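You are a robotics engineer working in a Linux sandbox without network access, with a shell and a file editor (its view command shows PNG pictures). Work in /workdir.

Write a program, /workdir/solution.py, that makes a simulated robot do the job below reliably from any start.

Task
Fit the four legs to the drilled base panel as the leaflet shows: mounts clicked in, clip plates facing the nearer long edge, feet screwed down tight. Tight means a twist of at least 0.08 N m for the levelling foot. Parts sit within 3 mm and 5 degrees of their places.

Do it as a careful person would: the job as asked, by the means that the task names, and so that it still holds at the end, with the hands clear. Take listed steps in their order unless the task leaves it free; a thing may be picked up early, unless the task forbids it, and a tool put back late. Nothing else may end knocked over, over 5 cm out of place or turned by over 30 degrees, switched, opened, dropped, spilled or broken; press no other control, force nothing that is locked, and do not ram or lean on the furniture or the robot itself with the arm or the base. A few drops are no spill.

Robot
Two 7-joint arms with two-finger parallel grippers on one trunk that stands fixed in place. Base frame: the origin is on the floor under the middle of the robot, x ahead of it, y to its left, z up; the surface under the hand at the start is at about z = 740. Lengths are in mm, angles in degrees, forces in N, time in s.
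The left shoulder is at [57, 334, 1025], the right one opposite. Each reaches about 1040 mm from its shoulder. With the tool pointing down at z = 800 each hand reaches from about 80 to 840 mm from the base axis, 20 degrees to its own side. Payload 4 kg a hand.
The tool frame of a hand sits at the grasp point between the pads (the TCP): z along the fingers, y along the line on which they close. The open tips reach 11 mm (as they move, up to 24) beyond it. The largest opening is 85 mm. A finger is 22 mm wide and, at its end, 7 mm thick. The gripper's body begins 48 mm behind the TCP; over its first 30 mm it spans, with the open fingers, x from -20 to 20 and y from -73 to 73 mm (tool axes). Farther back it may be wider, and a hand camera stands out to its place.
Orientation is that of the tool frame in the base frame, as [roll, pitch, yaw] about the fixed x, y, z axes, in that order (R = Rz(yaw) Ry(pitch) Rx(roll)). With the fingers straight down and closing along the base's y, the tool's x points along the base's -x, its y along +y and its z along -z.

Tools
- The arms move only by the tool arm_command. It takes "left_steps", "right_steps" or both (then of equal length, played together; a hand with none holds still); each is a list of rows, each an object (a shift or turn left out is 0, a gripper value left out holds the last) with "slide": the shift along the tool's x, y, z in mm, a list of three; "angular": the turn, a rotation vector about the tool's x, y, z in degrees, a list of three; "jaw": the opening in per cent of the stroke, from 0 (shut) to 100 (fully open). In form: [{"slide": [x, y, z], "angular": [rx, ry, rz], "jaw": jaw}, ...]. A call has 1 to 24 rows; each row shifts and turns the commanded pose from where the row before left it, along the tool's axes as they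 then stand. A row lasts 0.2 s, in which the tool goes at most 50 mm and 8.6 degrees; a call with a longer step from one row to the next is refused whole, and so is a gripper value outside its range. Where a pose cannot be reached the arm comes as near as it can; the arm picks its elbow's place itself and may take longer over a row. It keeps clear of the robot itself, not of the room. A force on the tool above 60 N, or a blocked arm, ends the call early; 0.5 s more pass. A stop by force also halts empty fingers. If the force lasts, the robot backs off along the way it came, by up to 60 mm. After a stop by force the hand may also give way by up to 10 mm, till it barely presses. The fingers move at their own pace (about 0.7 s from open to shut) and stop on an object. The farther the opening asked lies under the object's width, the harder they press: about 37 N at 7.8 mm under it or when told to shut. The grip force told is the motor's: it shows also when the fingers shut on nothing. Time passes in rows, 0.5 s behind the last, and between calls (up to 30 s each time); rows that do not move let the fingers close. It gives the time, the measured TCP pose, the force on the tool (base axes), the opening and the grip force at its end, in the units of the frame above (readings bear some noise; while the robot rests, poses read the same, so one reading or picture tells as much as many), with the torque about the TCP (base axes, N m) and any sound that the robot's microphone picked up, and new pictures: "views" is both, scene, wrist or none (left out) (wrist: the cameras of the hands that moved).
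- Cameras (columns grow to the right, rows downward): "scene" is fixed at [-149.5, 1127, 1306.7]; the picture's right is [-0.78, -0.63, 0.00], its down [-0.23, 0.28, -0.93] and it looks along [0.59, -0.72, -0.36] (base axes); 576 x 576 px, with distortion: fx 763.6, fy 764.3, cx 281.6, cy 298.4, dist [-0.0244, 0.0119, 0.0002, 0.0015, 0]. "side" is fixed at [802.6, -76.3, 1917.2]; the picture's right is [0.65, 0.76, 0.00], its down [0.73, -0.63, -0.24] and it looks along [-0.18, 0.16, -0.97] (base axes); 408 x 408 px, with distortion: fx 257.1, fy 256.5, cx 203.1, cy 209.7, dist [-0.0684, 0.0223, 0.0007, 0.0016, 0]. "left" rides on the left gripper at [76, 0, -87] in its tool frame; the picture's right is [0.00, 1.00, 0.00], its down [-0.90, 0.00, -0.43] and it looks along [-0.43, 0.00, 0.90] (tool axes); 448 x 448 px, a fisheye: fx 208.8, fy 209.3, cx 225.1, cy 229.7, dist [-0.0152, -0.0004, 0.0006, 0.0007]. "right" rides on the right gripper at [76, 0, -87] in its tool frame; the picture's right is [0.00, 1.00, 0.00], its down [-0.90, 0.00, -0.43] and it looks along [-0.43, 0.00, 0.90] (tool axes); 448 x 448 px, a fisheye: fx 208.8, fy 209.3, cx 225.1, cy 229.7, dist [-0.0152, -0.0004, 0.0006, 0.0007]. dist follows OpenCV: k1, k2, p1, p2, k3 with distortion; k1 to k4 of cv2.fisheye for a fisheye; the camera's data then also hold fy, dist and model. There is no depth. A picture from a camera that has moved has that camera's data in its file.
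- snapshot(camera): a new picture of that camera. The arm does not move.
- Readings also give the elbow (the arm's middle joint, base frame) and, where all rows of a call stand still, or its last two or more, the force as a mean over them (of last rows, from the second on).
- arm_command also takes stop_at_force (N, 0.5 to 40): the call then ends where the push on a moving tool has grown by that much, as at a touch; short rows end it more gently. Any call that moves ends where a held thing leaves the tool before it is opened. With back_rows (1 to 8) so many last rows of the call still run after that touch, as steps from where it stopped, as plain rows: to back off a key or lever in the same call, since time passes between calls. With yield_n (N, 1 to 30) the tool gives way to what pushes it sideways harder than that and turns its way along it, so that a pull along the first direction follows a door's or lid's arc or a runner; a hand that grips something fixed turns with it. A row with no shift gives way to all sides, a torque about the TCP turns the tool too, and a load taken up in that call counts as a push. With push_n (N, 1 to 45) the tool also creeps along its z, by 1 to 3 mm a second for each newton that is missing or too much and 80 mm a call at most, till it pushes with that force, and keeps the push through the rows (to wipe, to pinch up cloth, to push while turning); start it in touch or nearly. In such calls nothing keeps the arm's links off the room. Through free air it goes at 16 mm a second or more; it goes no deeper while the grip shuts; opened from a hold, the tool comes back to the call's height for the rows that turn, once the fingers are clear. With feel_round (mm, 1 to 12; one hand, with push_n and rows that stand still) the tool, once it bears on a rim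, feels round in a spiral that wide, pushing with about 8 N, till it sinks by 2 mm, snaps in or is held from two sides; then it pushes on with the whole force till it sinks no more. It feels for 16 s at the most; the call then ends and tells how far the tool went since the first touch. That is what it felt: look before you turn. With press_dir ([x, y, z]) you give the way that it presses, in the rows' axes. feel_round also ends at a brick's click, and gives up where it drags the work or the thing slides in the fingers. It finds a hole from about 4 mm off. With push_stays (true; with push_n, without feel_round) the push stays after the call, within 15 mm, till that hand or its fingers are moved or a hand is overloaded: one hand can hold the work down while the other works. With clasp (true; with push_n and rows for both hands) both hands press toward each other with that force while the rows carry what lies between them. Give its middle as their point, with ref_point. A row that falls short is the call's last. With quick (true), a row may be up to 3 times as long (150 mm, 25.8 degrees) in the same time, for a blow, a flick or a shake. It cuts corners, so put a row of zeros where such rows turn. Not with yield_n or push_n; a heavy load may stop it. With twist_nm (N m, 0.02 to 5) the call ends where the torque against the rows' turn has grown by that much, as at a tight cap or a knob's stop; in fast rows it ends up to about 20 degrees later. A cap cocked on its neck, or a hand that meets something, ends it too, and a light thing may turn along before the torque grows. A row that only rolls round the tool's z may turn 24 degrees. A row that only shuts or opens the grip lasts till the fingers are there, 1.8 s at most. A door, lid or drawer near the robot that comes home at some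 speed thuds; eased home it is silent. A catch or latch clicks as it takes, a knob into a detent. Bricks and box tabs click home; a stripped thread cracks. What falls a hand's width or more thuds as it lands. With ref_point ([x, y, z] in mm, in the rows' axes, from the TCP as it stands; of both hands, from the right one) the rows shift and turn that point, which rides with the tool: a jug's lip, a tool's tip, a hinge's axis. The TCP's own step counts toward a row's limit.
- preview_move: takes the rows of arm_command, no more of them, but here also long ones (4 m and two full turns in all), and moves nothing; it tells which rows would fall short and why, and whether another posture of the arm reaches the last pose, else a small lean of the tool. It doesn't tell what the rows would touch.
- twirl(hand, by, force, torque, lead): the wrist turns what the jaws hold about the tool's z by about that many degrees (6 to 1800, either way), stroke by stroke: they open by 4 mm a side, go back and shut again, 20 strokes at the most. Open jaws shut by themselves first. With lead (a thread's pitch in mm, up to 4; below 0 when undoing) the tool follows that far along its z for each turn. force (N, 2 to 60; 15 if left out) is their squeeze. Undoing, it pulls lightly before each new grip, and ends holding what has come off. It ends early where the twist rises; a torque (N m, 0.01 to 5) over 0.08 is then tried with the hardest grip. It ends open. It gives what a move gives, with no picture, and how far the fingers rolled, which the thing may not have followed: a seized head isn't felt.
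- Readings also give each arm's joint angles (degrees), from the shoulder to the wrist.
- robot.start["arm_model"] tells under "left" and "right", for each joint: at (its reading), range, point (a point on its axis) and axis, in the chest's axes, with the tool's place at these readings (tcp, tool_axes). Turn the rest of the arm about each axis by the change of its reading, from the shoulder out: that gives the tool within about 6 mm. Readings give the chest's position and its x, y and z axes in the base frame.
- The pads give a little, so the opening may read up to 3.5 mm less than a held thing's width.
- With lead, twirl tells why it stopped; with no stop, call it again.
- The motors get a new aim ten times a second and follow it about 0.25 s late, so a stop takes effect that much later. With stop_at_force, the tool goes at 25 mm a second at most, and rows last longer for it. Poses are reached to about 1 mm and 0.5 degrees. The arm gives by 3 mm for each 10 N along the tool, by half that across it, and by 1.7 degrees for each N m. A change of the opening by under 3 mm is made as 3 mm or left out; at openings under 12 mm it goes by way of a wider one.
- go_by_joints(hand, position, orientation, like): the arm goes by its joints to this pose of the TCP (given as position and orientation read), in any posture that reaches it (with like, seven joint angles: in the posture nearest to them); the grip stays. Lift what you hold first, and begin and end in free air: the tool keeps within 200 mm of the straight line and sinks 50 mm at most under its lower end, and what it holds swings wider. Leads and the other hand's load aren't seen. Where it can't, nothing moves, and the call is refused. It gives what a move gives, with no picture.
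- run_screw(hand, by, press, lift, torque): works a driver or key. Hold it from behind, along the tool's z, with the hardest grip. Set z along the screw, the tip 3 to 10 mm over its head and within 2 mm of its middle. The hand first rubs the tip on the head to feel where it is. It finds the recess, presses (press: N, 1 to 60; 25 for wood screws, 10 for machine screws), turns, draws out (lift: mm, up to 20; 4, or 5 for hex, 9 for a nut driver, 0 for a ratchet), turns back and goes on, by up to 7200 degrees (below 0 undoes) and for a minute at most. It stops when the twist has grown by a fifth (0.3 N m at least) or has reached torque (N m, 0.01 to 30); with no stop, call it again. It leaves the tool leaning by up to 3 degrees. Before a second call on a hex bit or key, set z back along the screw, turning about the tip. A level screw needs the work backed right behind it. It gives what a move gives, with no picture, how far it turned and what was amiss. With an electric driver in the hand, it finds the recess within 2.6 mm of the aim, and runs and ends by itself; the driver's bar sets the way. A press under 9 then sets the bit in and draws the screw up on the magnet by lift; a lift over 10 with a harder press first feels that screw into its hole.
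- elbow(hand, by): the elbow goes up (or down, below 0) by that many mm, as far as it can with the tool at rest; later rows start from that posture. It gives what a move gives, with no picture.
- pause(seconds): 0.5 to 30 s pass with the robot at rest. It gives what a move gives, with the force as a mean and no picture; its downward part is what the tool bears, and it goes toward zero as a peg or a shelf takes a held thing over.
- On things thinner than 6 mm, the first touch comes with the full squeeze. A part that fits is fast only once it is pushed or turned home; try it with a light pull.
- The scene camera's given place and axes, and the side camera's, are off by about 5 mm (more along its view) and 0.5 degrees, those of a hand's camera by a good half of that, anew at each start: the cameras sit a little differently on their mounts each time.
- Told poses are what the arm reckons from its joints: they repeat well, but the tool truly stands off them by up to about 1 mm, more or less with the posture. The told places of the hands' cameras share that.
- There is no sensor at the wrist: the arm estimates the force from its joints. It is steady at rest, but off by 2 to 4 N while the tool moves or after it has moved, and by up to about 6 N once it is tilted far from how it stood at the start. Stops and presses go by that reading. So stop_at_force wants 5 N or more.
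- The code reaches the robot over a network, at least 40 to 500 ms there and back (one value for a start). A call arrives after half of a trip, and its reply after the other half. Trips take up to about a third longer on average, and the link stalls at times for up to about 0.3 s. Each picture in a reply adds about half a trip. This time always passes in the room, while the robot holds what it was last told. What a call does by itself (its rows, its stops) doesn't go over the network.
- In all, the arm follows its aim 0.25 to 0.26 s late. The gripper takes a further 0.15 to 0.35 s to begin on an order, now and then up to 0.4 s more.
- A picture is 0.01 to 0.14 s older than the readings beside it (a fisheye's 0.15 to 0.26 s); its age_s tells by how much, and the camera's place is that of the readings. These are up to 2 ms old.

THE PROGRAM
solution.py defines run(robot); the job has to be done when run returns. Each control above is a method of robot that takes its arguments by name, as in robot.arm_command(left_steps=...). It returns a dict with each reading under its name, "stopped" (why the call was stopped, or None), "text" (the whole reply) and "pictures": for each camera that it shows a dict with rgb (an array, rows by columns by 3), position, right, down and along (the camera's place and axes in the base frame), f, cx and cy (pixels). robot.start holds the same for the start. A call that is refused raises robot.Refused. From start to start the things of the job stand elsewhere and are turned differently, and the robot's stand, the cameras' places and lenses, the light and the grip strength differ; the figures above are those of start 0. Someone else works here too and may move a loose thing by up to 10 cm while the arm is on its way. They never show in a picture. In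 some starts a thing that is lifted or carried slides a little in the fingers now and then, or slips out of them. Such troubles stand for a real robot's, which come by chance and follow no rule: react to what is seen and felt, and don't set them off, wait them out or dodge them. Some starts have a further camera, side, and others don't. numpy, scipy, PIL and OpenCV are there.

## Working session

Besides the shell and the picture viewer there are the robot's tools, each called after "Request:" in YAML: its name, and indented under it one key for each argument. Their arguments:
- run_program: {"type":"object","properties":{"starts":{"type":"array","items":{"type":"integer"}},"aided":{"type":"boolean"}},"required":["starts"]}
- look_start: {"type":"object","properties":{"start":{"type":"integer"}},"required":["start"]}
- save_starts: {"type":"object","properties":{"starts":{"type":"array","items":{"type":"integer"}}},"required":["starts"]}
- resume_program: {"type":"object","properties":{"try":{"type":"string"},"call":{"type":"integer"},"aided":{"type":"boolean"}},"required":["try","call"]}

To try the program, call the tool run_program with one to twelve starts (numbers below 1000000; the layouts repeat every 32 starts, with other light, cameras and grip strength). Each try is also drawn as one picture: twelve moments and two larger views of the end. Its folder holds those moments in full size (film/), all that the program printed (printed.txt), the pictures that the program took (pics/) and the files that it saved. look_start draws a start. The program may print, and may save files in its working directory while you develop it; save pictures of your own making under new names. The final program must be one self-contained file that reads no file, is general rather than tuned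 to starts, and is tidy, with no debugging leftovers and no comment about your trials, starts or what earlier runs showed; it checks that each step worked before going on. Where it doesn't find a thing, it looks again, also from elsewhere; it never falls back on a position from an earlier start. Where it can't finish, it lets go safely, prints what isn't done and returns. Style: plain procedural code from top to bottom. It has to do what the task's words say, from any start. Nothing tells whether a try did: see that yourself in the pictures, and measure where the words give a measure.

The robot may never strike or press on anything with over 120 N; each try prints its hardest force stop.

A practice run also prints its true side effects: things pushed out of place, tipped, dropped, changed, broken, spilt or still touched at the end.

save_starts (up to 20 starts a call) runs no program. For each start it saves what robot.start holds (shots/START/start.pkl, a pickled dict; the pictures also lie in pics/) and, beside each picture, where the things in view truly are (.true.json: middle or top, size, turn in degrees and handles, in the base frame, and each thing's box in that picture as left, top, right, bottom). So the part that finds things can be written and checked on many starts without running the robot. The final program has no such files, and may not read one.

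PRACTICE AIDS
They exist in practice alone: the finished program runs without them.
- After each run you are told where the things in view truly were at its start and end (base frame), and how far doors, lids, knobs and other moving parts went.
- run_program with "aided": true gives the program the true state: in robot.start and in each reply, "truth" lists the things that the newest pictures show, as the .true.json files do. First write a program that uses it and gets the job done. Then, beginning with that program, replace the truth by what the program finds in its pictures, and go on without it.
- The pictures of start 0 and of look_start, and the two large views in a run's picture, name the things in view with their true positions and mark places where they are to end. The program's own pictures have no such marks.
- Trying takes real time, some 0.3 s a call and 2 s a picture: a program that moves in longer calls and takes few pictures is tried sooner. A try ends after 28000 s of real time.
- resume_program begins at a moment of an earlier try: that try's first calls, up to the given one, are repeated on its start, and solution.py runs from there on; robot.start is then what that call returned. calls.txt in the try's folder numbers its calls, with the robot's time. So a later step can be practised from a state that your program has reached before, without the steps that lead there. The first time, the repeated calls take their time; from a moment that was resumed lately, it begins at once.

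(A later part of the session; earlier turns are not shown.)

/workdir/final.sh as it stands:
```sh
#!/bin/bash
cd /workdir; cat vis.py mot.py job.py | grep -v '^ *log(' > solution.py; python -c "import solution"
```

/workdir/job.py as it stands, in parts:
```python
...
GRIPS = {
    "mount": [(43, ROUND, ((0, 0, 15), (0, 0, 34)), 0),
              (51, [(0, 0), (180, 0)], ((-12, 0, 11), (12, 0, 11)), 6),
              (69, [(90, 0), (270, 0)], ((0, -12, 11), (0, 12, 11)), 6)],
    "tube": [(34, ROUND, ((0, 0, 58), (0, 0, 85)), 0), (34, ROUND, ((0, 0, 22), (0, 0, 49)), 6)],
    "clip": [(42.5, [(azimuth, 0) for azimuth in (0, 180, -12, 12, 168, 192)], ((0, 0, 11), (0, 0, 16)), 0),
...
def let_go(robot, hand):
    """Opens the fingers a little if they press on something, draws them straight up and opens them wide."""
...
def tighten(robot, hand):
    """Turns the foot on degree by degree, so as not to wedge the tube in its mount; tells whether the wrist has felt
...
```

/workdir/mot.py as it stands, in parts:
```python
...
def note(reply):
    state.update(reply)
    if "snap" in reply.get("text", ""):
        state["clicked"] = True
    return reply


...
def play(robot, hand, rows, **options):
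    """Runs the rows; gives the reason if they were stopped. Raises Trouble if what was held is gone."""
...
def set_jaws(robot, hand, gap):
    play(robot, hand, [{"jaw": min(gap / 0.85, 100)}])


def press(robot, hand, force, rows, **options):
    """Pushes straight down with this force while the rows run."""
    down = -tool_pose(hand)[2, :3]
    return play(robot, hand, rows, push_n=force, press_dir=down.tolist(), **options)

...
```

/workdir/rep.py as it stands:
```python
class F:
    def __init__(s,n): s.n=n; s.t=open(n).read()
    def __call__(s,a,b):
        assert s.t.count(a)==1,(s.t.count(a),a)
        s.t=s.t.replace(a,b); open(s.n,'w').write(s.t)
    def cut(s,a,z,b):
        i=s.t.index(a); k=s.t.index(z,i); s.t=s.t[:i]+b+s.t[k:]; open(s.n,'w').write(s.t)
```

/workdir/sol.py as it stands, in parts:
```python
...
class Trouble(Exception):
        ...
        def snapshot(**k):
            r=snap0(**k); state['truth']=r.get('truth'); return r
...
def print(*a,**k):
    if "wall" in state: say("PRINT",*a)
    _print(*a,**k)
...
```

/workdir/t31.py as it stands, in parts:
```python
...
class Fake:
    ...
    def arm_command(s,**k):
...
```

Request:
resume_program:
  try: "041_start1026"
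  call: 404

```text
start 1026: the program ran to its end; ended at 1285 s after 0 calls; force stops 0; side effects: none; picture: runs/043_start1026/film.png
truly, at the start (base frame, mm): leg tube middle [660.0, 507.0, 782.0], turned 149.0 degrees; kickboard clip middle [456.0, 440.0, 748.0], turned -111.0 degrees; leg tube middle [782.0, -408.0, 782.0], turned 125.0 degrees; kickboard clip middle [472.0, -388.0, 748.0], turned -100.0 degrees; leg tube middle [644.0, 279.0, 782.0], turned 101.0 degrees; kickboard clip middle [576.0, 410.0, 748.0], turned 50.0 degrees; leg tube middle [790.0, -269.0, 782.0], turned 169.0 degrees; kickboard clip middle [573.0, -362.0, 748.0], turned 88.0 degrees; leg mount middle [469.0, 337.0, 757.0], turned 177.0 degrees; levelling foot middle [797.0, 553.0, 755.0], turned -71.0 degrees; leg mount middle [467.0, -262.0, 757.0], turned -39.0 degrees; levelling foot middle [513.0, -473.0, 755.0], turned 150.0 degrees; leg mount middle [577.0, 311.0, 757.0], turned -94.0 degrees; levelling foot middle [710.0, 418.0, 755.0], turned -122.0 degrees; leg mount middle [571.0, -249.0, 757.0], turned -65.0 degrees; levelling foot middle [691.0, -246.0, 755.0], turned 17.0 degrees
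truly, at the end (base frame, mm): leg tube middle [691.0, 179.0, 813.0], turned 90.0 degrees; kickboard clip middle [511.0, 183.0, 791.0], turned -124.0 degrees; leg tube middle [540.0, -45.0, 781.0], turned -13.0 degrees; kickboard clip middle [529.0, -65.0, 781.0], turned -29.0 degrees; leg tube middle [516.0, 179.0, 806.0], turned 0.0 degrees; kickboard clip middle [698.0, 181.0, 799.0], turned 101.0 degrees; leg tube middle [692.0, -130.0, 813.0], turned -180.0 degrees; kickboard clip middle [698.0, -129.0, 799.0], turned 106.0 degrees; leg mount middle [693.0, 180.0, 774.0], turned -90.0 degrees; levelling foot middle [690.0, 179.0, 855.0], turned 7.0 degrees; leg mount middle [694.0, -130.0, 774.0], turned -90.0 degrees; levelling foot middle [547.0, -5.0, 786.0], turned 171.0 degrees; leg mount middle [517.0, 179.0, 766.0], turned 90.0 degrees; levelling foot middle [514.0, 179.0, 848.0], turned -78.0 degrees; leg mount middle [518.0, -131.0, 766.0], turned -90.0 degrees; levelling foot middle [690.0, -130.0, 855.0], turned -2.0 degrees
time: 1284.5
right_position: [692.9, -130.0, 870.0]
right_orientation: [-179.0, 0.2, -48.4]
right_wrist_force: [0.8, -0.2, -0.9]
right_mean force: [-0.11, -0.81, -0.83]
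right_ft_torque: [-0.16, 0.21, 0.08]
right_finger_gap: 65.2
right_finger_force: 0.0
right_joint angles: [19.9, 57.1, 8.1, 46.6, -7.7, 75.9, -62.2]
right_elbow: [393.9, -213.8, 1253.0]
right joints allow a turn about the tool's z of: [120.0, -260.0]
```

Request:
resume_program:
  try: "041_start1026"
  call: 402

```text
start 1026: the program ran to its end; ended at 1282 s after 0 calls; force stops 0; side effects: wl foot3 is still touched; picture: runs/044_start1026/film.png
truly, at the start (base frame, mm): leg tube middle [660.0, 507.0, 782.0], turned 149.0 degrees; kickboard clip middle [456.0, 440.0, 748.0], turned -111.0 degrees; leg tube middle [782.0, -408.0, 782.0], turned 125.0 degrees; kickboard clip middle [472.0, -388.0, 748.0], turned -100.0 degrees; leg tube middle [644.0, 279.0, 782.0], turned 101.0 degrees; kickboard clip middle [576.0, 410.0, 748.0], turned 50.0 degrees; leg tube middle [790.0, -269.0, 782.0], turned 169.0 degrees; kickboard clip middle [573.0, -362.0, 748.0], turned 88.0 degrees; leg mount middle [469.0, 337.0, 757.0], turned 177.0 degrees; levelling foot middle [797.0, 553.0, 755.0], turned -71.0 degrees; leg mount middle [467.0, -262.0, 757.0], turned -39.0 degrees; levelling foot middle [513.0, -473.0, 755.0], turned 150.0 degrees; leg mount middle [577.0, 311.0, 757.0], turned -94.0 degrees; levelling foot middle [710.0, 418.0, 755.0], turned -122.0 degrees; leg mount middle [571.0, -249.0, 757.0], turned -65.0 degrees; levelling foot middle [691.0, -246.0, 755.0], turned 17.0 degrees
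truly, at the end (base frame, mm): leg tube middle [691.0, 179.0, 813.0], turned 90.0 degrees; kickboard clip middle [511.0, 183.0, 791.0], turned -124.0 degrees; leg tube middle [540.0, -45.0, 781.0], turned -13.0 degrees; kickboard clip middle [529.0, -65.0, 781.0], turned -29.0 degrees; leg tube middle [516.0, 179.0, 806.0], turned 0.0 degrees; kickboard clip middle [698.0, 181.0, 799.0], turned 101.0 degrees; leg tube middle [691.0, -129.0, 828.0], turned 177.0 degrees; kickboard clip middle [698.0, -128.0, 799.0], turned 105.0 degrees; leg mount middle [693.0, 180.0, 774.0], turned -90.0 degrees; levelling foot middle [690.0, 179.0, 855.0], turned 7.0 degrees; leg mount middle [694.0, -130.0, 774.0], turned -90.0 degrees; levelling foot middle [547.0, -5.0, 786.0], turned 171.0 degrees; leg mount middle [517.0, 179.0, 766.0], turned 90.0 degrees; levelling foot middle [514.0, 179.0, 848.0], turned -78.0 degrees; leg mount middle [518.0, -131.0, 766.0], turned -90.0 degrees; levelling foot middle [688.0, -127.0, 870.0], turned -4.0 degrees
time: 1281.8
right_position: [692.0, -131.0, 869.6]
right_orientation: [-179.3, 0.2, -46.9]
right_wrist_force: [-0.7, -1.5, -1.9]
right_mean force: [-0.63, -1.41, -1.96]
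right_ft_torque: [-0.51, 0.35, 0.21]
right_finger_gap: 53.2
right_finger_force: 16.7
right_joint angles: [19.8, 57.2, 7.9, 46.4, -7.4, 76.2, -60.7]
right_elbow: [394.9, -214.8, 1252.0]
right joints allow a turn about the tool's z of: [130.0, -260.0]
```

Request:
resume_program:
  try: "041_start1026"
  call: 403

```text
start 1026: the program ran to its end; ended at 1283 s after 0 calls; force stops 0; side effects: wl foot3 is still touched; picture: runs/045_start1026/film.png
truly, at the start (base frame, mm): leg tube middle [660.0, 507.0, 782.0], turned 149.0 degrees; kickboard clip middle [456.0, 440.0, 748.0], turned -111.0 degrees; leg tube middle [782.0, -408.0, 782.0], turned 125.0 degrees; kickboard clip middle [472.0, -388.0, 748.0], turned -100.0 degrees; leg tube middle [644.0, 279.0, 782.0], turned 101.0 degrees; kickboard clip middle [576.0, 410.0, 748.0], turned 50.0 degrees; leg tube middle [790.0, -269.0, 782.0], turned 169.0 degrees; kickboard clip middle [573.0, -362.0, 748.0], turned 88.0 degrees; leg mount middle [469.0, 337.0, 757.0], turned 177.0 degrees; levelling foot middle [797.0, 553.0, 755.0], turned -71.0 degrees; leg mount middle [467.0, -262.0, 757.0], turned -39.0 degrees; levelling foot middle [513.0, -473.0, 755.0], turned 150.0 degrees; leg mount middle [577.0, 311.0, 757.0], turned -94.0 degrees; levelling foot middle [710.0, 418.0, 755.0], turned -122.0 degrees; leg mount middle [571.0, -249.0, 757.0], turned -65.0 degrees; levelling foot middle [691.0, -246.0, 755.0], turned 17.0 degrees
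truly, at the end (base frame, mm): leg tube middle [691.0, 179.0, 813.0], turned 90.0 degrees; kickboard clip middle [511.0, 183.0, 791.0], turned -124.0 degrees; leg tube middle [540.0, -45.0, 781.0], turned -13.0 degrees; kickboard clip middle [529.0, -65.0, 781.0], turned -29.0 degrees; leg tube middle [516.0, 179.0, 806.0], turned 0.0 degrees; kickboard clip middle [698.0, 181.0, 799.0], turned 101.0 degrees; leg tube middle [691.0, -129.0, 828.0], turned 177.0 degrees; kickboard clip middle [698.0, -128.0, 799.0], turned 105.0 degrees; leg mount middle [693.0, 180.0, 774.0], turned -90.0 degrees; levelling foot middle [690.0, 179.0, 855.0], turned 7.0 degrees; leg mount middle [694.0, -130.0, 774.0], turned -90.0 degrees; levelling foot middle [547.0, -5.0, 786.0], turned 171.0 degrees; leg mount middle [517.0, 179.0, 766.0], turned 90.0 degrees; levelling foot middle [514.0, 179.0, 848.0], turned -78.0 degrees; leg mount middle [518.0, -131.0, 766.0], turned -90.0 degrees; levelling foot middle [688.0, -127.0, 870.0], turned -5.0 degrees
time: 1283.2
right_position: [691.8, -130.9, 869.7]
right_orientation: [-179.3, 0.1, -47.9]
right_wrist_force: [-1.8, -1.4, -0.9]
right_mean force: [-1.72, -1.43, -0.91]
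right_ft_torque: [-0.56, 0.39, 0.39]
right_finger_gap: 53.2
right_finger_force: 16.8
right_joint angles: [20.0, 57.1, 8.2, 46.6, -7.5, 76.1, -61.8]
right_elbow: [393.9, -213.8, 1253.0]
right joints allow a turn about the tool's z of: [120.0, -260.0]
```

Request:
resume_program:
  try: "041_start1026"
  call: 398

```text
start 1026: the program ran to its end; ended at 1277 s after 0 calls; force stops 0; side effects: wl foot3 is still touched; picture: runs/046_start1026/film.png
truly, at the start (base frame, mm): leg tube middle [660.0, 507.0, 782.0], turned 149.0 degrees; kickboard clip middle [456.0, 440.0, 748.0], turned -111.0 degrees; leg tube middle [782.0, -408.0, 782.0], turned 125.0 degrees; kickboard clip middle [472.0, -388.0, 748.0], turned -100.0 degrees; leg tube middle [644.0, 279.0, 782.0], turned 101.0 degrees; kickboard clip middle [576.0, 410.0, 748.0], turned 50.0 degrees; leg tube middle [790.0, -269.0, 782.0], turned 169.0 degrees; kickboard clip middle [573.0, -362.0, 748.0], turned 88.0 degrees; leg mount middle [469.0, 337.0, 757.0], turned 177.0 degrees; levelling foot middle [797.0, 553.0, 755.0], turned -71.0 degrees; leg mount middle [467.0, -262.0, 757.0], turned -39.0 degrees; levelling foot middle [513.0, -473.0, 755.0], turned 150.0 degrees; leg mount middle [577.0, 311.0, 757.0], turned -94.0 degrees; levelling foot middle [710.0, 418.0, 755.0], turned -122.0 degrees; leg mount middle [571.0, -249.0, 757.0], turned -65.0 degrees; levelling foot middle [691.0, -246.0, 755.0], turned 17.0 degrees
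truly, at the end (base frame, mm): leg tube middle [687.0, 173.0, 824.0], turned 91.0 degrees; kickboard clip middle [511.0, 183.0, 791.0], turned -124.0 degrees; leg tube middle [540.0, -45.0, 781.0], turned -13.0 degrees; kickboard clip middle [529.0, -65.0, 781.0], turned -29.0 degrees; leg tube middle [516.0, 179.0, 806.0], turned 0.0 degrees; kickboard clip middle [696.0, 178.0, 802.0], turned 102.0 degrees; leg tube middle [691.0, -129.0, 828.0], turned 179.0 degrees; kickboard clip middle [698.0, -128.0, 799.0], turned 105.0 degrees; leg mount middle [693.0, 180.0, 774.0], turned -90.0 degrees; levelling foot middle [680.0, 165.0, 864.0], turned 6.0 degrees; leg mount middle [694.0, -130.0, 774.0], turned -90.0 degrees; levelling foot middle [547.0, -5.0, 786.0], turned 171.0 degrees; leg mount middle [517.0, 179.0, 766.0], turned 90.0 degrees; levelling foot middle [514.0, 179.0, 848.0], turned -78.0 degrees; leg mount middle [518.0, -131.0, 766.0], turned -90.0 degrees; levelling foot middle [688.0, -127.0, 870.0], turned -1.0 degrees
time: 1276.4
right_position: [692.3, -130.7, 869.4]
right_orientation: [-179.3, 0.1, -43.3]
right_wrist_force: [-0.5, -0.4, -2.0]
right_mean force: [-0.46, -0.4, -1.96]
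right_ft_torque: [-0.46, 0.4, 0.16]
right_finger_gap: 53.2
right_finger_force: 16.7
right_joint angles: [19.7, 57.3, 7.2, 46.2, -6.7, 76.3, -57.5]
right_elbow: [395.9, -215.8, 1251.0]
right joints allow a turn about the tool's z of: [130.0, -250.0]
```

Request:
resume_program:
  try: "041_start1026"
  call: 396

```text
start 1026: the program ran to its end; ended at 1273 s after 0 calls; force stops 0; side effects: wl foot3 is still touched; picture: runs/047_start1026/film.png
truly, at the start (base frame, mm): leg tube middle [660.0, 507.0, 782.0], turned 149.0 degrees; kickboard clip middle [456.0, 440.0, 748.0], turned -111.0 degrees; leg tube middle [782.0, -408.0, 782.0], turned 125.0 degrees; kickboard clip middle [472.0, -388.0, 748.0], turned -100.0 degrees; leg tube middle [644.0, 279.0, 782.0], turned 101.0 degrees; kickboard clip middle [576.0, 410.0, 748.0], turned 50.0 degrees; leg tube middle [790.0, -269.0, 782.0], turned 169.0 degrees; kickboard clip middle [573.0, -362.0, 748.0], turned 88.0 degrees; leg mount middle [469.0, 337.0, 757.0], turned 177.0 degrees; levelling foot middle [797.0, 553.0, 755.0], turned -71.0 degrees; leg mount middle [467.0, -262.0, 757.0], turned -39.0 degrees; levelling foot middle [513.0, -473.0, 755.0], turned 150.0 degrees; leg mount middle [577.0, 311.0, 757.0], turned -94.0 degrees; levelling foot middle [710.0, 418.0, 755.0], turned -122.0 degrees; leg mount middle [571.0, -249.0, 757.0], turned -65.0 degrees; levelling foot middle [691.0, -246.0, 755.0], turned 17.0 degrees
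truly, at the end (base frame, mm): leg tube middle [692.0, 180.0, 804.0], turned 88.0 degrees; kickboard clip middle [510.0, 180.0, 789.0], turned -88.0 degrees; leg tube middle [517.0, -130.0, 804.0], turned -91.0 degrees; kickboard clip middle [511.0, -130.0, 789.0], turned -90.0 degrees; leg tube middle [516.0, 180.0, 804.0], turned -2.0 degrees; kickboard clip middle [699.0, 180.0, 789.0], turned 90.0 degrees; leg tube middle [693.0, -130.0, 804.0], turned -180.0 degrees; kickboard clip middle [699.0, -130.0, 789.0], turned 90.0 degrees; leg mount middle [692.0, 180.0, 764.0], turned -90.0 degrees; levelling foot middle [692.0, 180.0, 845.0], turned 6.0 degrees; leg mount middle [693.0, -130.0, 764.0], turned -90.0 degrees; levelling foot middle [517.0, -130.0, 845.0], turned 126.0 degrees; leg mount middle [516.0, 180.0, 764.0], turned 90.0 degrees; levelling foot middle [516.0, 180.0, 845.0], turned -80.0 degrees; leg mount middle [517.0, -130.0, 764.0], turned -90.0 degrees; levelling foot middle [693.0, -130.0, 845.0], turned 2.0 degrees
time: 1273.1
right_position: [692.9, -130.7, 870.2]
right_orientation: [-179.0, 0.2, -41.4]
right_wrist_force: [1.0, 1.8, -1.0]
right_mean force: [1.03, 1.73, -0.88]
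right_ft_torque: [-0.5, 0.06, 0.06]
right_finger_gap: 54.0
right_finger_force: 17.2
right_joint angles: [19.3, 57.1, 6.7, 46.4, -6.6, 76.0, -55.6]
right_elbow: [395.9, -217.8, 1253.0]
right joints allow a turn about the tool's z of: [130.0, -250.0]
```

```bash
cd /workdir && cat > solution.py <<'E'
def show(tag, r):
    print(tag, r["time"], r["right_position"], r["right_orientation"], r["right_wrist_force"], r["right_ft_torque"], r["right_finger_gap"], r["right_finger_force"], r["stopped"], [l for l in r["text"].split("\n") if "sound" in l or "hear" in l])
def run(robot):
    for i in range(4):
        show("hold", robot.arm_command(right_steps=[{}, {}, {}]))
E
```

```text
(no output)
```

Request:
resume_program:
  try: "041_start1026"
  call: 396

```text
start 1026: the program ran to its end; ended at 1279 s after 4 calls; force stops 0; side effects: wl foot3 is still touched; picture: runs/048_start1026/film.png
truly, at the start (base frame, mm): leg tube middle [660.0, 507.0, 782.0], turned 149.0 degrees; kickboard clip middle [456.0, 440.0, 748.0], turned -111.0 degrees; leg tube middle [782.0, -408.0, 782.0], turned 125.0 degrees; kickboard clip middle [472.0, -388.0, 748.0], turned -100.0 degrees; leg tube middle [644.0, 279.0, 782.0], turned 101.0 degrees; kickboard clip middle [576.0, 410.0, 748.0], turned 50.0 degrees; leg tube middle [790.0, -269.0, 782.0], turned 169.0 degrees; kickboard clip middle [573.0, -362.0, 748.0], turned 88.0 degrees; leg mount middle [469.0, 337.0, 757.0], turned 177.0 degrees; levelling foot middle [797.0, 553.0, 755.0], turned -71.0 degrees; leg mount middle [467.0, -262.0, 757.0], turned -39.0 degrees; levelling foot middle [513.0, -473.0, 755.0], turned 150.0 degrees; leg mount middle [577.0, 311.0, 757.0], turned -94.0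 degrees; levelling foot middle [710.0, 418.0, 755.0], turned -122.0 degrees; leg mount middle [571.0, -249.0, 757.0], turned -65.0 degrees; levelling foot middle [691.0, -246.0, 755.0], turned 17.0 degrees
truly, at the end (base frame, mm): leg tube middle [692.0, 180.0, 804.0], turned 88.0 degrees; kickboard clip middle [510.0, 180.0, 789.0], turned -88.0 degrees; leg tube middle [517.0, -130.0, 804.0], turned -91.0 degrees; kickboard clip middle [511.0, -130.0, 789.0], turned -90.0 degrees; leg tube middle [516.0, 180.0, 804.0], turned -2.0 degrees; kickboard clip middle [699.0, 180.0, 789.0], turned 90.0 degrees; leg tube middle [693.0, -130.0, 804.0], turned -180.0 degrees; kickboard clip middle [699.0, -130.0, 789.0], turned 90.0 degrees; leg mount middle [692.0, 180.0, 764.0], turned -90.0 degrees; levelling foot middle [692.0, 180.0, 845.0], turned 6.0 degrees; leg mount middle [693.0, -130.0, 764.0], turned -90.0 degrees; levelling foot middle [517.0, -130.0, 845.0], turned 126.0 degrees; leg mount middle [516.0, 180.0, 764.0], turned 90.0 degrees; levelling foot middle [516.0, 180.0, 845.0], turned -80.0 degrees; leg mount middle [517.0, -130.0, 764.0], turned -90.0 degrees; levelling foot middle [693.0, -130.0, 845.0], turned 2.0 degrees
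hold 1274.4 [692.9, -130.7, 870.2] [-179.0, 0.3, -41.4] [0.9, 1.7, -1.0] [-0.49, 0.06, 0.05] 54.0 17.1 None []
hold 1275.8 [692.9, -130.7, 870.2] [-179.0, 0.3, -41.4] [0.9, 1.7, -1.0] [-0.49, 0.07, 0.06] 54.0 17.1 None []
hold 1277.1 [692.9, -130.7, 870.2] [-179.0, 0.3, -41.4] [1.0, 1.8, -1.0] [-0.51, 0.08, 0.06] 54.0 17.6 None []
hold 1278.5 [692.9, -130.7, 870.2] [-179.0, 0.3, -41.4] [0.9, 1.7, -1.1] [-0.49, 0.07, 0.06] 54.0 17.1 None []
```

```bash
cd /workdir && cat > solution.py <<'E'
def show(tag, r):
    print(tag, r["time"], r["right_position"], r["right_orientation"], r["right_wrist_force"], r["right_ft_torque"], r["right_finger_gap"], r["right_finger_force"], r["stopped"], [l for l in r["text"].split("\n") if "sound" in l or "hear" in l])
def run(robot):
    show("hold", robot.arm_command(right_steps=[{}, {}, {}]))
    show("hold", robot.arm_command(right_steps=[{}, {}, {}]))
    for i in range(5):
        show("step", robot.arm_command(right_steps=[{"angular": [0, 0, 1]}, {}, {}]))
E
```

```text
(no output)
```

Request:
resume_program:
  try: "041_start1026"
  call: 396

```text
start 1026: the program ran to its end; ended at 1283 s after 7 calls; force stops 0; side effects: wl foot3 is still touched; picture: runs/049_start1026/film.png
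truly, at the start (base frame, mm): leg tube middle [660.0, 507.0, 782.0], turned 149.0 degrees; kickboard clip middle [456.0, 440.0, 748.0], turned -111.0 degrees; leg tube middle [782.0, -408.0, 782.0], turned 125.0 degrees; kickboard clip middle [472.0, -388.0, 748.0], turned -100.0 degrees; leg tube middle [644.0, 279.0, 782.0], turned 101.0 degrees; kickboard clip middle [576.0, 410.0, 748.0], turned 50.0 degrees; leg tube middle [790.0, -269.0, 782.0], turned 169.0 degrees; kickboard clip middle [573.0, -362.0, 748.0], turned 88.0 degrees; leg mount middle [469.0, 337.0, 757.0], turned 177.0 degrees; levelling foot middle [797.0, 553.0, 755.0], turned -71.0 degrees; leg mount middle [467.0, -262.0, 757.0], turned -39.0 degrees; levelling foot middle [513.0, -473.0, 755.0], turned 150.0 degrees; leg mount middle [577.0, 311.0, 757.0], turned -94.0 degrees; levelling foot middle [710.0, 418.0, 755.0], turned -122.0 degrees; leg mount middle [571.0, -249.0, 757.0], turned -65.0 degrees; levelling foot middle [691.0, -246.0, 755.0], turned 17.0 degrees
truly, at the end (base frame, mm): leg tube middle [692.0, 180.0, 804.0], turned 88.0 degrees; kickboard clip middle [510.0, 180.0, 789.0], turned -88.0 degrees; leg tube middle [517.0, -130.0, 804.0], turned -91.0 degrees; kickboard clip middle [511.0, -130.0, 789.0], turned -90.0 degrees; leg tube middle [516.0, 180.0, 804.0], turned -2.0 degrees; kickboard clip middle [699.0, 180.0, 789.0], turned 90.0 degrees; leg tube middle [693.0, -130.0, 804.0], turned 177.0 degrees; kickboard clip middle [699.0, -130.0, 789.0], turned 90.0 degrees; leg mount middle [692.0, 180.0, 764.0], turned -90.0 degrees; levelling foot middle [692.0, 180.0, 845.0], turned 6.0 degrees; leg mount middle [693.0, -130.0, 764.0], turned -90.0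 degrees; levelling foot middle [517.0, -130.0, 845.0], turned 126.0 degrees; leg mount middle [516.0, 180.0, 764.0], turned 90.0 degrees; levelling foot middle [516.0, 180.0, 845.0], turned -80.0 degrees; leg mount middle [517.0, -130.0, 764.0], turned -90.0 degrees; levelling foot middle [693.0, -130.0, 845.0], turned -2.0 degrees
hold 1274.4 [692.9, -130.7, 870.2] [-179.0, 0.3, -41.4] [0.9, 1.7, -1.0] [-0.49, 0.06, 0.05] 54.0 17.1 None []
hold 1275.8 [692.9, -130.7, 870.2] [-179.0, 0.3, -41.4] [0.9, 1.7, -1.0] [-0.49, 0.07, 0.06] 54.0 17.1 None []
step 1277.1 [692.9, -130.7, 870.2] [-179.0, 0.2, -42.4] [0.9, 0.9, -0.1] [-0.3, 0.23, -0.06] 54.0 16.9 None []
step 1278.5 [692.9, -130.6, 870.2] [-178.9, 0.3, -43.4] [0.9, 0.1, 0.0] [-0.1, 0.39, 0.0] 54.0 17.7 None []
step 1279.8 [692.9, -130.5, 870.2] [-178.9, 0.3, -44.2] [0.8, 0.5, 0.0] [-0.29, 0.15, 0.05] 54.0 17.0 None []
step 1281.2 [692.9, -130.5, 870.2] [-179.0, 0.3, -45.1] [0.1, 0.4, -0.7] [-0.29, 0.15, 0.3] 54.0 17.2 None []
step 1282.5 [692.9, -130.4, 870.2] [-179.0, 0.3, -46.2] [0.5, 0.1, -1.0] [-0.44, 0.18, 0.09] 54.0 17.7 None []
```

```bash
cd /workdir && cat > solution.py <<'E'
def run(robot):
    print("\n".join(l for l in robot.start["text"].split("\n") if not l.startswith(("left", "chest"))))
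E
```

```text
(no output)
```

Request:
resume_program:
  try: "041_start1026"
  call: 397

```text
start 1026: the program ran to its end; ended at 1275 s after 0 calls; force stops 0; side effects: wl foot3 is still touched; picture: runs/050_start1026/film.png
truly, at the start (base frame, mm): leg tube middle [660.0, 507.0, 782.0], turned 149.0 degrees; kickboard clip middle [456.0, 440.0, 748.0], turned -111.0 degrees; leg tube middle [782.0, -408.0, 782.0], turned 125.0 degrees; kickboard clip middle [472.0, -388.0, 748.0], turned -100.0 degrees; leg tube middle [644.0, 279.0, 782.0], turned 101.0 degrees; kickboard clip middle [576.0, 410.0, 748.0], turned 50.0 degrees; leg tube middle [790.0, -269.0, 782.0], turned 169.0 degrees; kickboard clip middle [573.0, -362.0, 748.0], turned 88.0 degrees; leg mount middle [469.0, 337.0, 757.0], turned 177.0 degrees; levelling foot middle [797.0, 553.0, 755.0], turned -71.0 degrees; leg mount middle [467.0, -262.0, 757.0], turned -39.0 degrees; levelling foot middle [513.0, -473.0, 755.0], turned 150.0 degrees; leg mount middle [577.0, 311.0, 757.0], turned -94.0 degrees; levelling foot middle [710.0, 418.0, 755.0], turned -122.0 degrees; leg mount middle [571.0, -249.0, 757.0], turned -65.0 degrees; levelling foot middle [691.0, -246.0, 755.0], turned 17.0 degrees
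truly, at the end (base frame, mm): leg tube middle [686.0, 172.0, 824.0], turned 91.0 degrees; kickboard clip middle [511.0, 183.0, 791.0], turned -124.0 degrees; leg tube middle [540.0, -46.0, 781.0], turned -13.0 degrees; kickboard clip middle [529.0, -65.0, 781.0], turned -29.0 degrees; leg tube middle [516.0, 179.0, 806.0], turned 0.0 degrees; kickboard clip middle [696.0, 178.0, 802.0], turned 103.0 degrees; leg tube middle [691.0, -129.0, 829.0], turned -180.0 degrees; kickboard clip middle [698.0, -128.0, 799.0], turned 105.0 degrees; leg mount middle [693.0, 180.0, 774.0], turned -90.0 degrees; levelling foot middle [679.0, 163.0, 864.0], turned 6.0 degrees; leg mount middle [694.0, -130.0, 774.0], turned -90.0 degrees; levelling foot middle [547.0, -5.0, 786.0], turned 171.0 degrees; leg mount middle [517.0, 179.0, 766.0], turned 90.0 degrees; levelling foot middle [514.0, 179.0, 848.0], turned -78.0 degrees; leg mount middle [518.0, -131.0, 766.0], turned -90.0 degrees; levelling foot middle [688.0, -127.0, 870.0], turned 0.0 degrees
time: 1275.1
right_position: [692.5, -130.7, 869.9]
right_orientation: [-179.4, 0.2, -42.4]
right_wrist_force: [0.4, -0.2, -0.8]
right_mean force: [0.74, 0.56, -0.73]
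right_ft_torque: [-0.37, 0.32, 0.08]
right_finger_gap: 53.2
right_finger_force: 16.8
right_joint angles: [19.5, 57.4, 7.0, 45.9, -6.6, 76.6, -56.6]
right_elbow: [395.9, -215.8, 1251.0]
right joints allow a turn about the tool's z of: [130.0, -250.0]
heard: thud
```

```bash
cd /workdir && cat > solution.py <<'E'
def show(tag, r):
    print(tag, r["time"], r["right_position"], r["right_orientation"], r["right_wrist_force"], r["right_ft_torque"], r["right_finger_gap"], r["right_finger_force"], r["stopped"], [l for l in r["text"].split("\n") if "hear" in l])
def run(robot):
    A=lambda a:[{"angular": [0, 0, a]}, {}, {}]
    gap=robot.start["right_finger_gap"]
    for i in range(250):
        r=robot.arm_command(right_steps=(A(1)+A(-1)+A(-1)+A(1))*2)
        if i%50==0: show(i,r)
        if "heard" in r["text"] or abs(r["right_finger_gap"]-gap)>0.5 or r["stopped"]:
            show(("event",i),r); break
    else: show("none",r)
E
```

```text
(no output)
```

Request:
resume_program:
  try: "041_start1026"
  call: 396

```text
start 1026: the program ran to its end; ended at 1279 s after 1 calls; force stops 0; side effects: wl foot3 is still touched; picture: runs/051_start1026/film.png
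truly, at the start (base frame, mm): leg tube middle [660.0, 507.0, 782.0], turned 149.0 degrees; kickboard clip middle [456.0, 440.0, 748.0], turned -111.0 degrees; leg tube middle [782.0, -408.0, 782.0], turned 125.0 degrees; kickboard clip middle [472.0, -388.0, 748.0], turned -100.0 degrees; leg tube middle [644.0, 279.0, 782.0], turned 101.0 degrees; kickboard clip middle [576.0, 410.0, 748.0], turned 50.0 degrees; leg tube middle [790.0, -269.0, 782.0], turned 169.0 degrees; kickboard clip middle [573.0, -362.0, 748.0], turned 88.0 degrees; leg mount middle [469.0, 337.0, 757.0], turned 177.0 degrees; levelling foot middle [797.0, 553.0, 755.0], turned -71.0 degrees; leg mount middle [467.0, -262.0, 757.0], turned -39.0 degrees; levelling foot middle [513.0, -473.0, 755.0], turned 150.0 degrees; leg mount middle [577.0, 311.0, 757.0], turned -94.0 degrees; levelling foot middle [710.0, 418.0, 755.0], turned -122.0 degrees; leg mount middle [571.0, -249.0, 757.0], turned -65.0 degrees; levelling foot middle [691.0, -246.0, 755.0], turned 17.0 degrees
truly, at the end (base frame, mm): leg tube middle [692.0, 180.0, 813.0], turned 90.0 degrees; kickboard clip middle [511.0, 183.0, 791.0], turned -123.0 degrees; leg tube middle [541.0, -44.0, 782.0], turned -15.0 degrees; kickboard clip middle [525.0, -71.0, 780.0], turned -39.0 degrees; leg tube middle [515.0, 179.0, 806.0], turned 0.0 degrees; kickboard clip middle [698.0, 181.0, 799.0], turned 103.0 degrees; leg tube middle [691.0, -129.0, 828.0], turned -179.0 degrees; kickboard clip middle [698.0, -128.0, 799.0], turned 112.0 degrees; leg mount middle [693.0, 180.0, 774.0], turned -90.0 degrees; levelling foot middle [690.0, 180.0, 855.0], turned 7.0 degrees; leg mount middle [694.0, -130.0, 774.0], turned -90.0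 degrees; levelling foot middle [549.0, -3.0, 786.0], turned 169.0 degrees; leg mount middle [517.0, 179.0, 766.0], turned 90.0 degrees; levelling foot middle [514.0, 179.0, 848.0], turned -78.0 degrees; leg mount middle [518.0, -131.0, 766.0], turned -90.0 degrees; levelling foot middle [688.0, -127.0, 870.0], turned 1.0 degrees
0 1278.6 [692.5, -131.0, 869.7] [-179.2, 0.2, -41.6] [-1.5, 0.2, -1.3] [-0.46, 0.57, -0.07] 53.2 16.7 None ['heard: thud']
('event', 0) 1278.6 [692.5, -131.0, 869.7] [-179.2, 0.2, -41.6] [-1.5, 0.2, -1.3] [-0.46, 0.57, -0.07] 53.2 16.7 None ['heard: thud']
```

```bash
cd /workdir && sed -i 's/^    gap=robot.start\["right_finger_gap"\]/    gap=robot.start["right_finger_gap"]; robot.arm_command(right_steps=[{}, {}, {}])/' solution.py
```

```text
(no output)
```

Request:
resume_program:
  try: "041_start1026"
  call: 396

```text
start 1026: the program ran to its end; ended at 1380 s after 20 calls; force stops 0; side effects: wl foot3 is still touched; picture: runs/052_start1026/film.png
truly, at the start (base frame, mm): leg tube middle [660.0, 507.0, 782.0], turned 149.0 degrees; kickboard clip middle [456.0, 440.0, 748.0], turned -111.0 degrees; leg tube middle [782.0, -408.0, 782.0], turned 125.0 degrees; kickboard clip middle [472.0, -388.0, 748.0], turned -100.0 degrees; leg tube middle [644.0, 279.0, 782.0], turned 101.0 degrees; kickboard clip middle [576.0, 410.0, 748.0], turned 50.0 degrees; leg tube middle [790.0, -269.0, 782.0], turned 169.0 degrees; kickboard clip middle [573.0, -362.0, 748.0], turned 88.0 degrees; leg mount middle [469.0, 337.0, 757.0], turned 177.0 degrees; levelling foot middle [797.0, 553.0, 755.0], turned -71.0 degrees; leg mount middle [467.0, -262.0, 757.0], turned -39.0 degrees; levelling foot middle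 [513.0, -473.0, 755.0], turned 150.0 degrees; leg mount middle [577.0, 311.0, 757.0], turned -94.0 degrees; levelling foot middle [710.0, 418.0, 755.0], turned -122.0 degrees; leg mount middle [571.0, -249.0, 757.0], turned -65.0 degrees; levelling foot middle [691.0, -246.0, 755.0], turned 17.0 degrees
truly, at the end (base frame, mm): leg tube middle [694.0, 179.0, 804.0], turned 90.0 degrees; kickboard clip middle [513.0, 181.0, 789.0], turned -106.0 degrees; leg tube middle [559.0, -50.0, 776.0], turned -161.0 degrees; kickboard clip middle [515.0, -60.0, 778.0], turned -99.0 degrees; leg tube middle [519.0, 179.0, 804.0], turned 0.0 degrees; kickboard clip middle [700.0, 182.0, 789.0], turned 114.0 degrees; leg tube middle [691.0, -127.0, 839.0], turned -179.0 degrees; kickboard clip middle [701.0, -126.0, 789.0], turned 106.0 degrees; leg mount middle [694.0, 179.0, 764.0], turned -90.0 degrees; levelling foot middle [694.0, 179.0, 845.0], turned 7.0 degrees; leg mount middle [694.0, -131.0, 764.0], turned -90.0 degrees; levelling foot middle [588.0, -21.0, 782.0], turned 122.0 degrees; leg mount middle [518.0, 180.0, 764.0], turned 90.0 degrees; levelling foot middle [519.0, 179.0, 845.0], turned -78.0 degrees; leg mount middle [518.0, -130.0, 764.0], turned -90.0 degrees; levelling foot middle [688.0, -126.0, 881.0], turned 3.0 degrees
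0 1280.0 [692.9, -130.8, 870.2] [-179.0, 0.3, -41.4] [0.2, 1.0, -1.0] [-0.32, 0.3, 0.13] 54.0 17.1 None []
('event', 18) 1379.9 [693.0, -130.6, 869.8] [-178.9, 0.1, -41.5] [-0.2, 0.4, -1.0] [-0.28, 0.14, -0.07] 53.2 16.2 None []
```

```bash
cd /workdir && cat > solution.py <<'E'
def show(tag, r):
    print(tag, r["time"], r["right_position"], r["right_orientation"], r["right_wrist_force"], r["right_ft_torque"], r["right_finger_gap"], r["right_finger_force"], r["stopped"], [l for l in r["text"].split("\n") if "hear" in l])
def run(robot):
    A=lambda a:[{"angular": [0, 0, a]}, {}, {}]
    gap=robot.start["right_finger_gap"]; robot.arm_command(right_steps=[{}, {}, {}])
    show("pre",robot.arm_command(right_steps=A(1.3)))
    for i in range(200):
        r=robot.arm_command(right_steps=(A(.6)+A(-.6)+A(-.6)+A(.6))*2)
        if i%100==0: show(i,r)
        if "heard" in r["text"] or abs(r["right_finger_gap"]-gap)>0.5 or r["stopped"]:
            show(("event",i),r); break
    else: show("none",r)
E
```

```text
(no output)
```

Request:
resume_program:
  try: "041_start1026"
  call: 396

```text
start 1026: the program ran to its end; ended at 2390 s after 202 calls; force stops 0; side effects: wl foot3 is still touched; picture: runs/053_start1026/film.png
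truly, at the start (base frame, mm): leg tube middle [660.0, 507.0, 782.0], turned 149.0 degrees; kickboard clip middle [456.0, 440.0, 748.0], turned -111.0 degrees; leg tube middle [782.0, -408.0, 782.0], turned 125.0 degrees; kickboard clip middle [472.0, -388.0, 748.0], turned -100.0 degrees; leg tube middle [644.0, 279.0, 782.0], turned 101.0 degrees; kickboard clip middle [576.0, 410.0, 748.0], turned 50.0 degrees; leg tube middle [790.0, -269.0, 782.0], turned 169.0 degrees; kickboard clip middle [573.0, -362.0, 748.0], turned 88.0 degrees; leg mount middle [469.0, 337.0, 757.0], turned 177.0 degrees; levelling foot middle [797.0, 553.0, 755.0], turned -71.0 degrees; leg mount middle [467.0, -262.0, 757.0], turned -39.0 degrees; levelling foot middle [513.0, -473.0, 755.0], turned 150.0 degrees; leg mount middle [577.0, 311.0, 757.0], turned -94.0 degrees; levelling foot middle [710.0, 418.0, 755.0], turned -122.0 degrees; leg mount middle [571.0, -249.0, 757.0], turned -65.0 degrees; levelling foot middle [691.0, -246.0, 755.0], turned 17.0 degrees
truly, at the end (base frame, mm): leg tube middle [693.0, 180.0, 804.0], turned 90.0 degrees; kickboard clip middle [511.0, 183.0, 789.0], turned -119.0 degrees; leg tube middle [517.0, -65.0, 779.0], turned 6.0 degrees; kickboard clip middle [517.0, -85.0, 779.0], turned 4.0 degrees; leg tube middle [517.0, 180.0, 804.0], turned 0.0 degrees; kickboard clip middle [699.0, 180.0, 789.0], turned 93.0 degrees; leg tube middle [693.0, -130.0, 807.0], turned 178.0 degrees; kickboard clip middle [699.0, -130.0, 789.0], turned 90.0 degrees; leg mount middle [693.0, 180.0, 764.0], turned -90.0 degrees; levelling foot middle [693.0, 180.0, 845.0], turned 7.0 degrees; leg mount middle [693.0, -130.0, 764.0], turned -90.0 degrees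; levelling foot middle [505.0, -25.0, 782.0], turned -166.0 degrees; leg mount middle [517.0, 180.0, 764.0], turned 90.0 degrees; levelling foot middle [517.0, 180.0, 845.0], turned -78.0 degrees; leg mount middle [517.0, -130.0, 764.0], turned -90.0 degrees; levelling foot middle [692.0, -130.0, 848.0], turned 0.0 degrees
pre 1275.8 [693.0, -130.7, 870.2] [-178.9, 0.3, -42.8] [1.5, 1.4, -1.2] [-0.51, 0.23, -0.08] 54.0 17.1 None []
0 1281.3 [692.9, -130.8, 870.2] [-178.9, 0.4, -42.8] [1.0, 1.1, -1.7] [-0.56, 0.2, 0.06] 54.0 17.0 None []
100 1837.5 [692.9, -130.0, 870.3] [-179.1, 0.2, -42.6] [0.7, 1.3, -2.2] [-0.2, 0.16, 0.06] 54.0 16.8 None []
none 2389.6 [692.8, -130.5, 870.2] [-179.1, 0.1, -42.6] [0.0, -1.1, -1.1] [-0.11, 0.08, 0.01] 54.0 16.9 None []
```

```bash
cd /workdir && cat > probe.py <<'E'
import numpy as np
def show(tag, r):
    print(tag, r["time"], r["right_position"], r["right_orientation"], r["right_wrist_force"], r["right_ft_torque"], r["right_finger_gap"], r["right_finger_force"], r["stopped"], [l for l in r["text"].split("\n") if "hear" in l])
A=lambda a:[{"angular": [0, 0, a]}, {}, {}]
def pic(robot):
    return robot.snapshot(camera="scene")
def grey(r):
    import cv2
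    return cv2.GaussianBlur(r["pictures"]["scene"]["rgb"].mean(2).astype(np.float32),(0,0),1.5)
E
cat probe.py > solution.py; cat >> solution.py <<'E'
def run(robot):
    robot.arm_command(right_steps=[{"jaw":80}])
    r=pic(robot); print(r["truth"][:3] if isinstance(r["truth"],list) else r["truth"])
    for i in range(50):
        robot.pause(seconds=30)
    show("end",robot.pause(seconds=1))
E
```

```text
(no output)
```

Request:
resume_program:
  try: "041_start1026"
  call: 396
  aided: true

```text
start 1026: the program ran to its end; ended at 2815 s after 53 calls; force stops 0; side effects: none; picture: runs/054_start1026/film.png
truly, at the start (base frame, mm): leg tube middle [660.0, 507.0, 782.0], turned 149.0 degrees; kickboard clip middle [456.0, 440.0, 748.0], turned -111.0 degrees; leg tube middle [782.0, -408.0, 782.0], turned 125.0 degrees; kickboard clip middle [472.0, -388.0, 748.0], turned -100.0 degrees; leg tube middle [644.0, 279.0, 782.0], turned 101.0 degrees; kickboard clip middle [576.0, 410.0, 748.0], turned 50.0 degrees; leg tube middle [790.0, -269.0, 782.0], turned 169.0 degrees; kickboard clip middle [573.0, -362.0, 748.0], turned 88.0 degrees; leg mount middle [469.0, 337.0, 757.0], turned 177.0 degrees; levelling foot middle [797.0, 553.0, 755.0], turned -71.0 degrees; leg mount middle [467.0, -262.0, 757.0], turned -39.0 degrees; levelling foot middle [513.0, -473.0, 755.0], turned 150.0 degrees; leg mount middle [577.0, 311.0, 757.0], turned -94.0 degrees; levelling foot middle [710.0, 418.0, 755.0], turned -122.0 degrees; leg mount middle [571.0, -249.0, 757.0], turned -65.0 degrees; levelling foot middle [691.0, -246.0, 755.0], turned 17.0 degrees
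truly, at the end (base frame, mm): leg tube middle [692.0, 180.0, 804.0], turned 88.0 degrees; kickboard clip middle [510.0, 180.0, 789.0], turned -88.0 degrees; leg tube middle [517.0, -130.0, 804.0], turned -91.0 degrees; kickboard clip middle [511.0, -130.0, 789.0], turned -90.0 degrees; leg tube middle [516.0, 180.0, 804.0], turned -2.0 degrees; kickboard clip middle [699.0, 180.0, 789.0], turned 90.0 degrees; leg tube middle [693.0, -130.0, 804.0], turned -180.0 degrees; kickboard clip middle [699.0, -130.0, 789.0], turned 90.0 degrees; leg mount middle [692.0, 180.0, 764.0], turned -90.0 degrees; levelling foot middle [692.0, 180.0, 845.0], turned 6.0 degrees; leg mount middle [693.0, -130.0, 764.0], turned -90.0 degrees; levelling foot middle [517.0, -130.0, 845.0], turned 126.0 degrees; leg mount middle [516.0, 180.0, 764.0], turned 90.0 degrees; levelling foot middle [516.0, 180.0, 845.0], turned -80.0 degrees; leg mount middle [517.0, -130.0, 764.0], turned -90.0 degrees; levelling foot middle [693.0, -130.0, 845.0], turned 2.0 degrees
[{'name': 'leg tube', 'centre': [692.0, 180.0, 804.0], 'size': [34.0, 34.0, 85.0], 'yaw': 88.0, 'tilt': 0, 'foot_top_z': [761.0, 846.0]}, {'name': 'kickboard clip', 'centre': [510.0, 180.0, 789.0], 'size': [46.0, 49.0, 16.0], 'yaw': -88.0, 'tilt': 0, 'foot_top_z': [781.0, 797.0]}, {'name': 'leg tube', 'centre': [517.0, -130.0, 804.0], 'size': [34.0, 34.0, 85.0], 'yaw': -91.0, 'tilt': 0, 'foot_top_z': [761.0, 846.0]}]
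end 2814.5 [692.9, -130.7, 870.2] [-179.0, 0.2, -41.4] [0.8, 0.7, -0.7] [-0.33, 0.08, 0.13] 68.0 0.0 None []
```

```bash
cd /workdir && cat >> probe.py <<'E'
def state(robot):
    return [(t["name"], np.array(t["centre"]), t["yaw"]) for t in pic(robot)["truth"]]
def stress(robot, act, n, every=8):
    old=state(robot); t0=None
    for i in range(n):
        r=act(i); t0=t0 or r["time"]
        if i==0: show(i,r)
        if i%every==every-1 or "heard" in r["text"]:
            new=state(robot); big=False
            for name,c,y in new:
                o=min([o for o in old if o[0]==name] or [(name,c,y)],key=lambda o:np.linalg.norm(o[1]-c))
                d=np.linalg.norm(o[1]-c); dy=abs((y-o[2]+180)%360-180)
                if d>1.8 or (dy>1.5 and name.startswith("kick")):
                    print("  moved",round(r["time"]-t0),name,o[1],o[2],"->",c,y); big|=d>5 or dy>10
            old=new
            if big: show(("event",i),r); return
    show("none",r)
E
cat probe.py > solution.py; cat >> solution.py <<'E'
def run(robot):
    robot.arm_command(right_steps=[{}, {}, {}])
    stress(robot, lambda i: robot.arm_command(right_steps=(A(1)+A(-1)+A(-1)+A(1))*2, push_n=10), 200)
E
```

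```text
(no output)
```

Request:
resume_program:
  try: "041_start1026"
  call: 396
  aided: true

```text
start 1026: the program ran to its end; ended at 2396 s after 227 calls; force stops 0; side effects: wl foot3 is still touched; picture: runs/055_start1026/film.png
truly, at the start (base frame, mm): leg tube middle [660.0, 507.0, 782.0], turned 149.0 degrees; kickboard clip middle [456.0, 440.0, 748.0], turned -111.0 degrees; leg tube middle [782.0, -408.0, 782.0], turned 125.0 degrees; kickboard clip middle [472.0, -388.0, 748.0], turned -100.0 degrees; leg tube middle [644.0, 279.0, 782.0], turned 101.0 degrees; kickboard clip middle [576.0, 410.0, 748.0], turned 50.0 degrees; leg tube middle [790.0, -269.0, 782.0], turned 169.0 degrees; kickboard clip middle [573.0, -362.0, 748.0], turned 88.0 degrees; leg mount middle [469.0, 337.0, 757.0], turned 177.0 degrees; levelling foot middle [797.0, 553.0, 755.0], turned -71.0 degrees; leg mount middle [467.0, -262.0, 757.0], turned -39.0 degrees; levelling foot middle [513.0, -473.0, 755.0], turned 150.0 degrees; leg mount middle [577.0, 311.0, 757.0], turned -94.0 degrees; levelling foot middle [710.0, 418.0, 755.0], turned -122.0 degrees; leg mount middle [571.0, -249.0, 757.0], turned -65.0 degrees; levelling foot middle [691.0, -246.0, 755.0], turned 17.0 degrees
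truly, at the end (base frame, mm): leg tube middle [692.0, 180.0, 804.0], turned 89.0 degrees; kickboard clip middle [510.0, 180.0, 789.0], turned -88.0 degrees; leg tube middle [517.0, -130.0, 804.0], turned -91.0 degrees; kickboard clip middle [511.0, -130.0, 789.0], turned -90.0 degrees; leg tube middle [516.0, 180.0, 804.0], turned -2.0 degrees; kickboard clip middle [698.0, 180.0, 789.0], turned 91.0 degrees; leg tube middle [694.0, -129.0, 803.0], turned -180.0 degrees; kickboard clip middle [700.0, -129.0, 789.0], turned 90.0 degrees; leg mount middle [692.0, 180.0, 764.0], turned -90.0 degrees; levelling foot middle [692.0, 180.0, 845.0], turned 6.0 degrees; leg mount middle [693.0, -130.0, 764.0], turned -90.0 degrees; levelling foot middle [517.0, -130.0, 845.0], turned 126.0 degrees; leg mount middle [516.0, 180.0, 764.0], turned 90.0 degrees; levelling foot middle [516.0, 180.0, 845.0], turned -80.0 degrees; leg mount middle [517.0, -130.0, 764.0], turned -90.0 degrees; levelling foot middle [694.0, -129.0, 845.0], turned 1.0 degrees
0 1280.4 [693.9, -129.9, 869.8] [-178.8, -0.2, -41.2] [-1.2, 0.1, 9.9] [-0.16, 0.32, 0.09] 54.0 17.4 None []
none 2395.0 [694.5, -129.6, 863.4] [-178.8, -0.1, -41.2] [-2.0, -1.2, 10.4] [-0.29, 0.24, 0.03] 54.0 16.5 None []
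```

```bash
cd /workdir && ./final.sh && md5sum solution.py old/v30/solution_final.py
```

```text
0aa76de1f4f034ee9bbc41d6efd54fe3  solution.py
0aa76de1f4f034ee9bbc41d6efd54fe3  old/v30/solution_final.py
```

```bash
cd /workdir && python - <<'E'
from rep import F
j=F('job.py')
j('''    """Turns the foot on degree by degree, so as not to wedge the tube in its mount; tells whether the wrist has felt
    well over the twist that counts as tight."""
    set_jaws(robot, hand, GRIPS["foot"][0][0] - 2.5)
    slack = state[hand + "_ft_torque"][2]
    for _ in range(24):
        play(robot, hand, [{"angular": [0, 0, 1]}, {}, {}])
''','''    """Holds the leg down and turns the foot on degree by degree, so as not to wedge the tube in its mount; tells
    whether the wrist has felt well over the twist that counts as tight."""
    set_jaws(robot, hand, GRIPS["foot"][0][0] - 2.5)
    press(robot, hand, 10, [{}] * 4)
    slack = state[hand + "_ft_torque"][2]
    for _ in range(24):
        press(robot, hand, 10, [{"angular": [0, 0, 1]}, {}, {}])
''')
E
cat vis.py mot.py job.py > solution.py; cat >> solution.py <<'E'
def log(tag,*a):
    if tag=='play':
        r=a[1]; print(r["time"], r["right_position"], r["right_orientation"], r["right_wrist_force"], r["right_ft_torque"], r["right_finger_gap"], r["right_finger_force"], r["stopped"])
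def run(robot):
    note(robot.start)
    print(tighten(robot,"right"))
    let_go(robot,"right")
E
```

```text
(no output)
```

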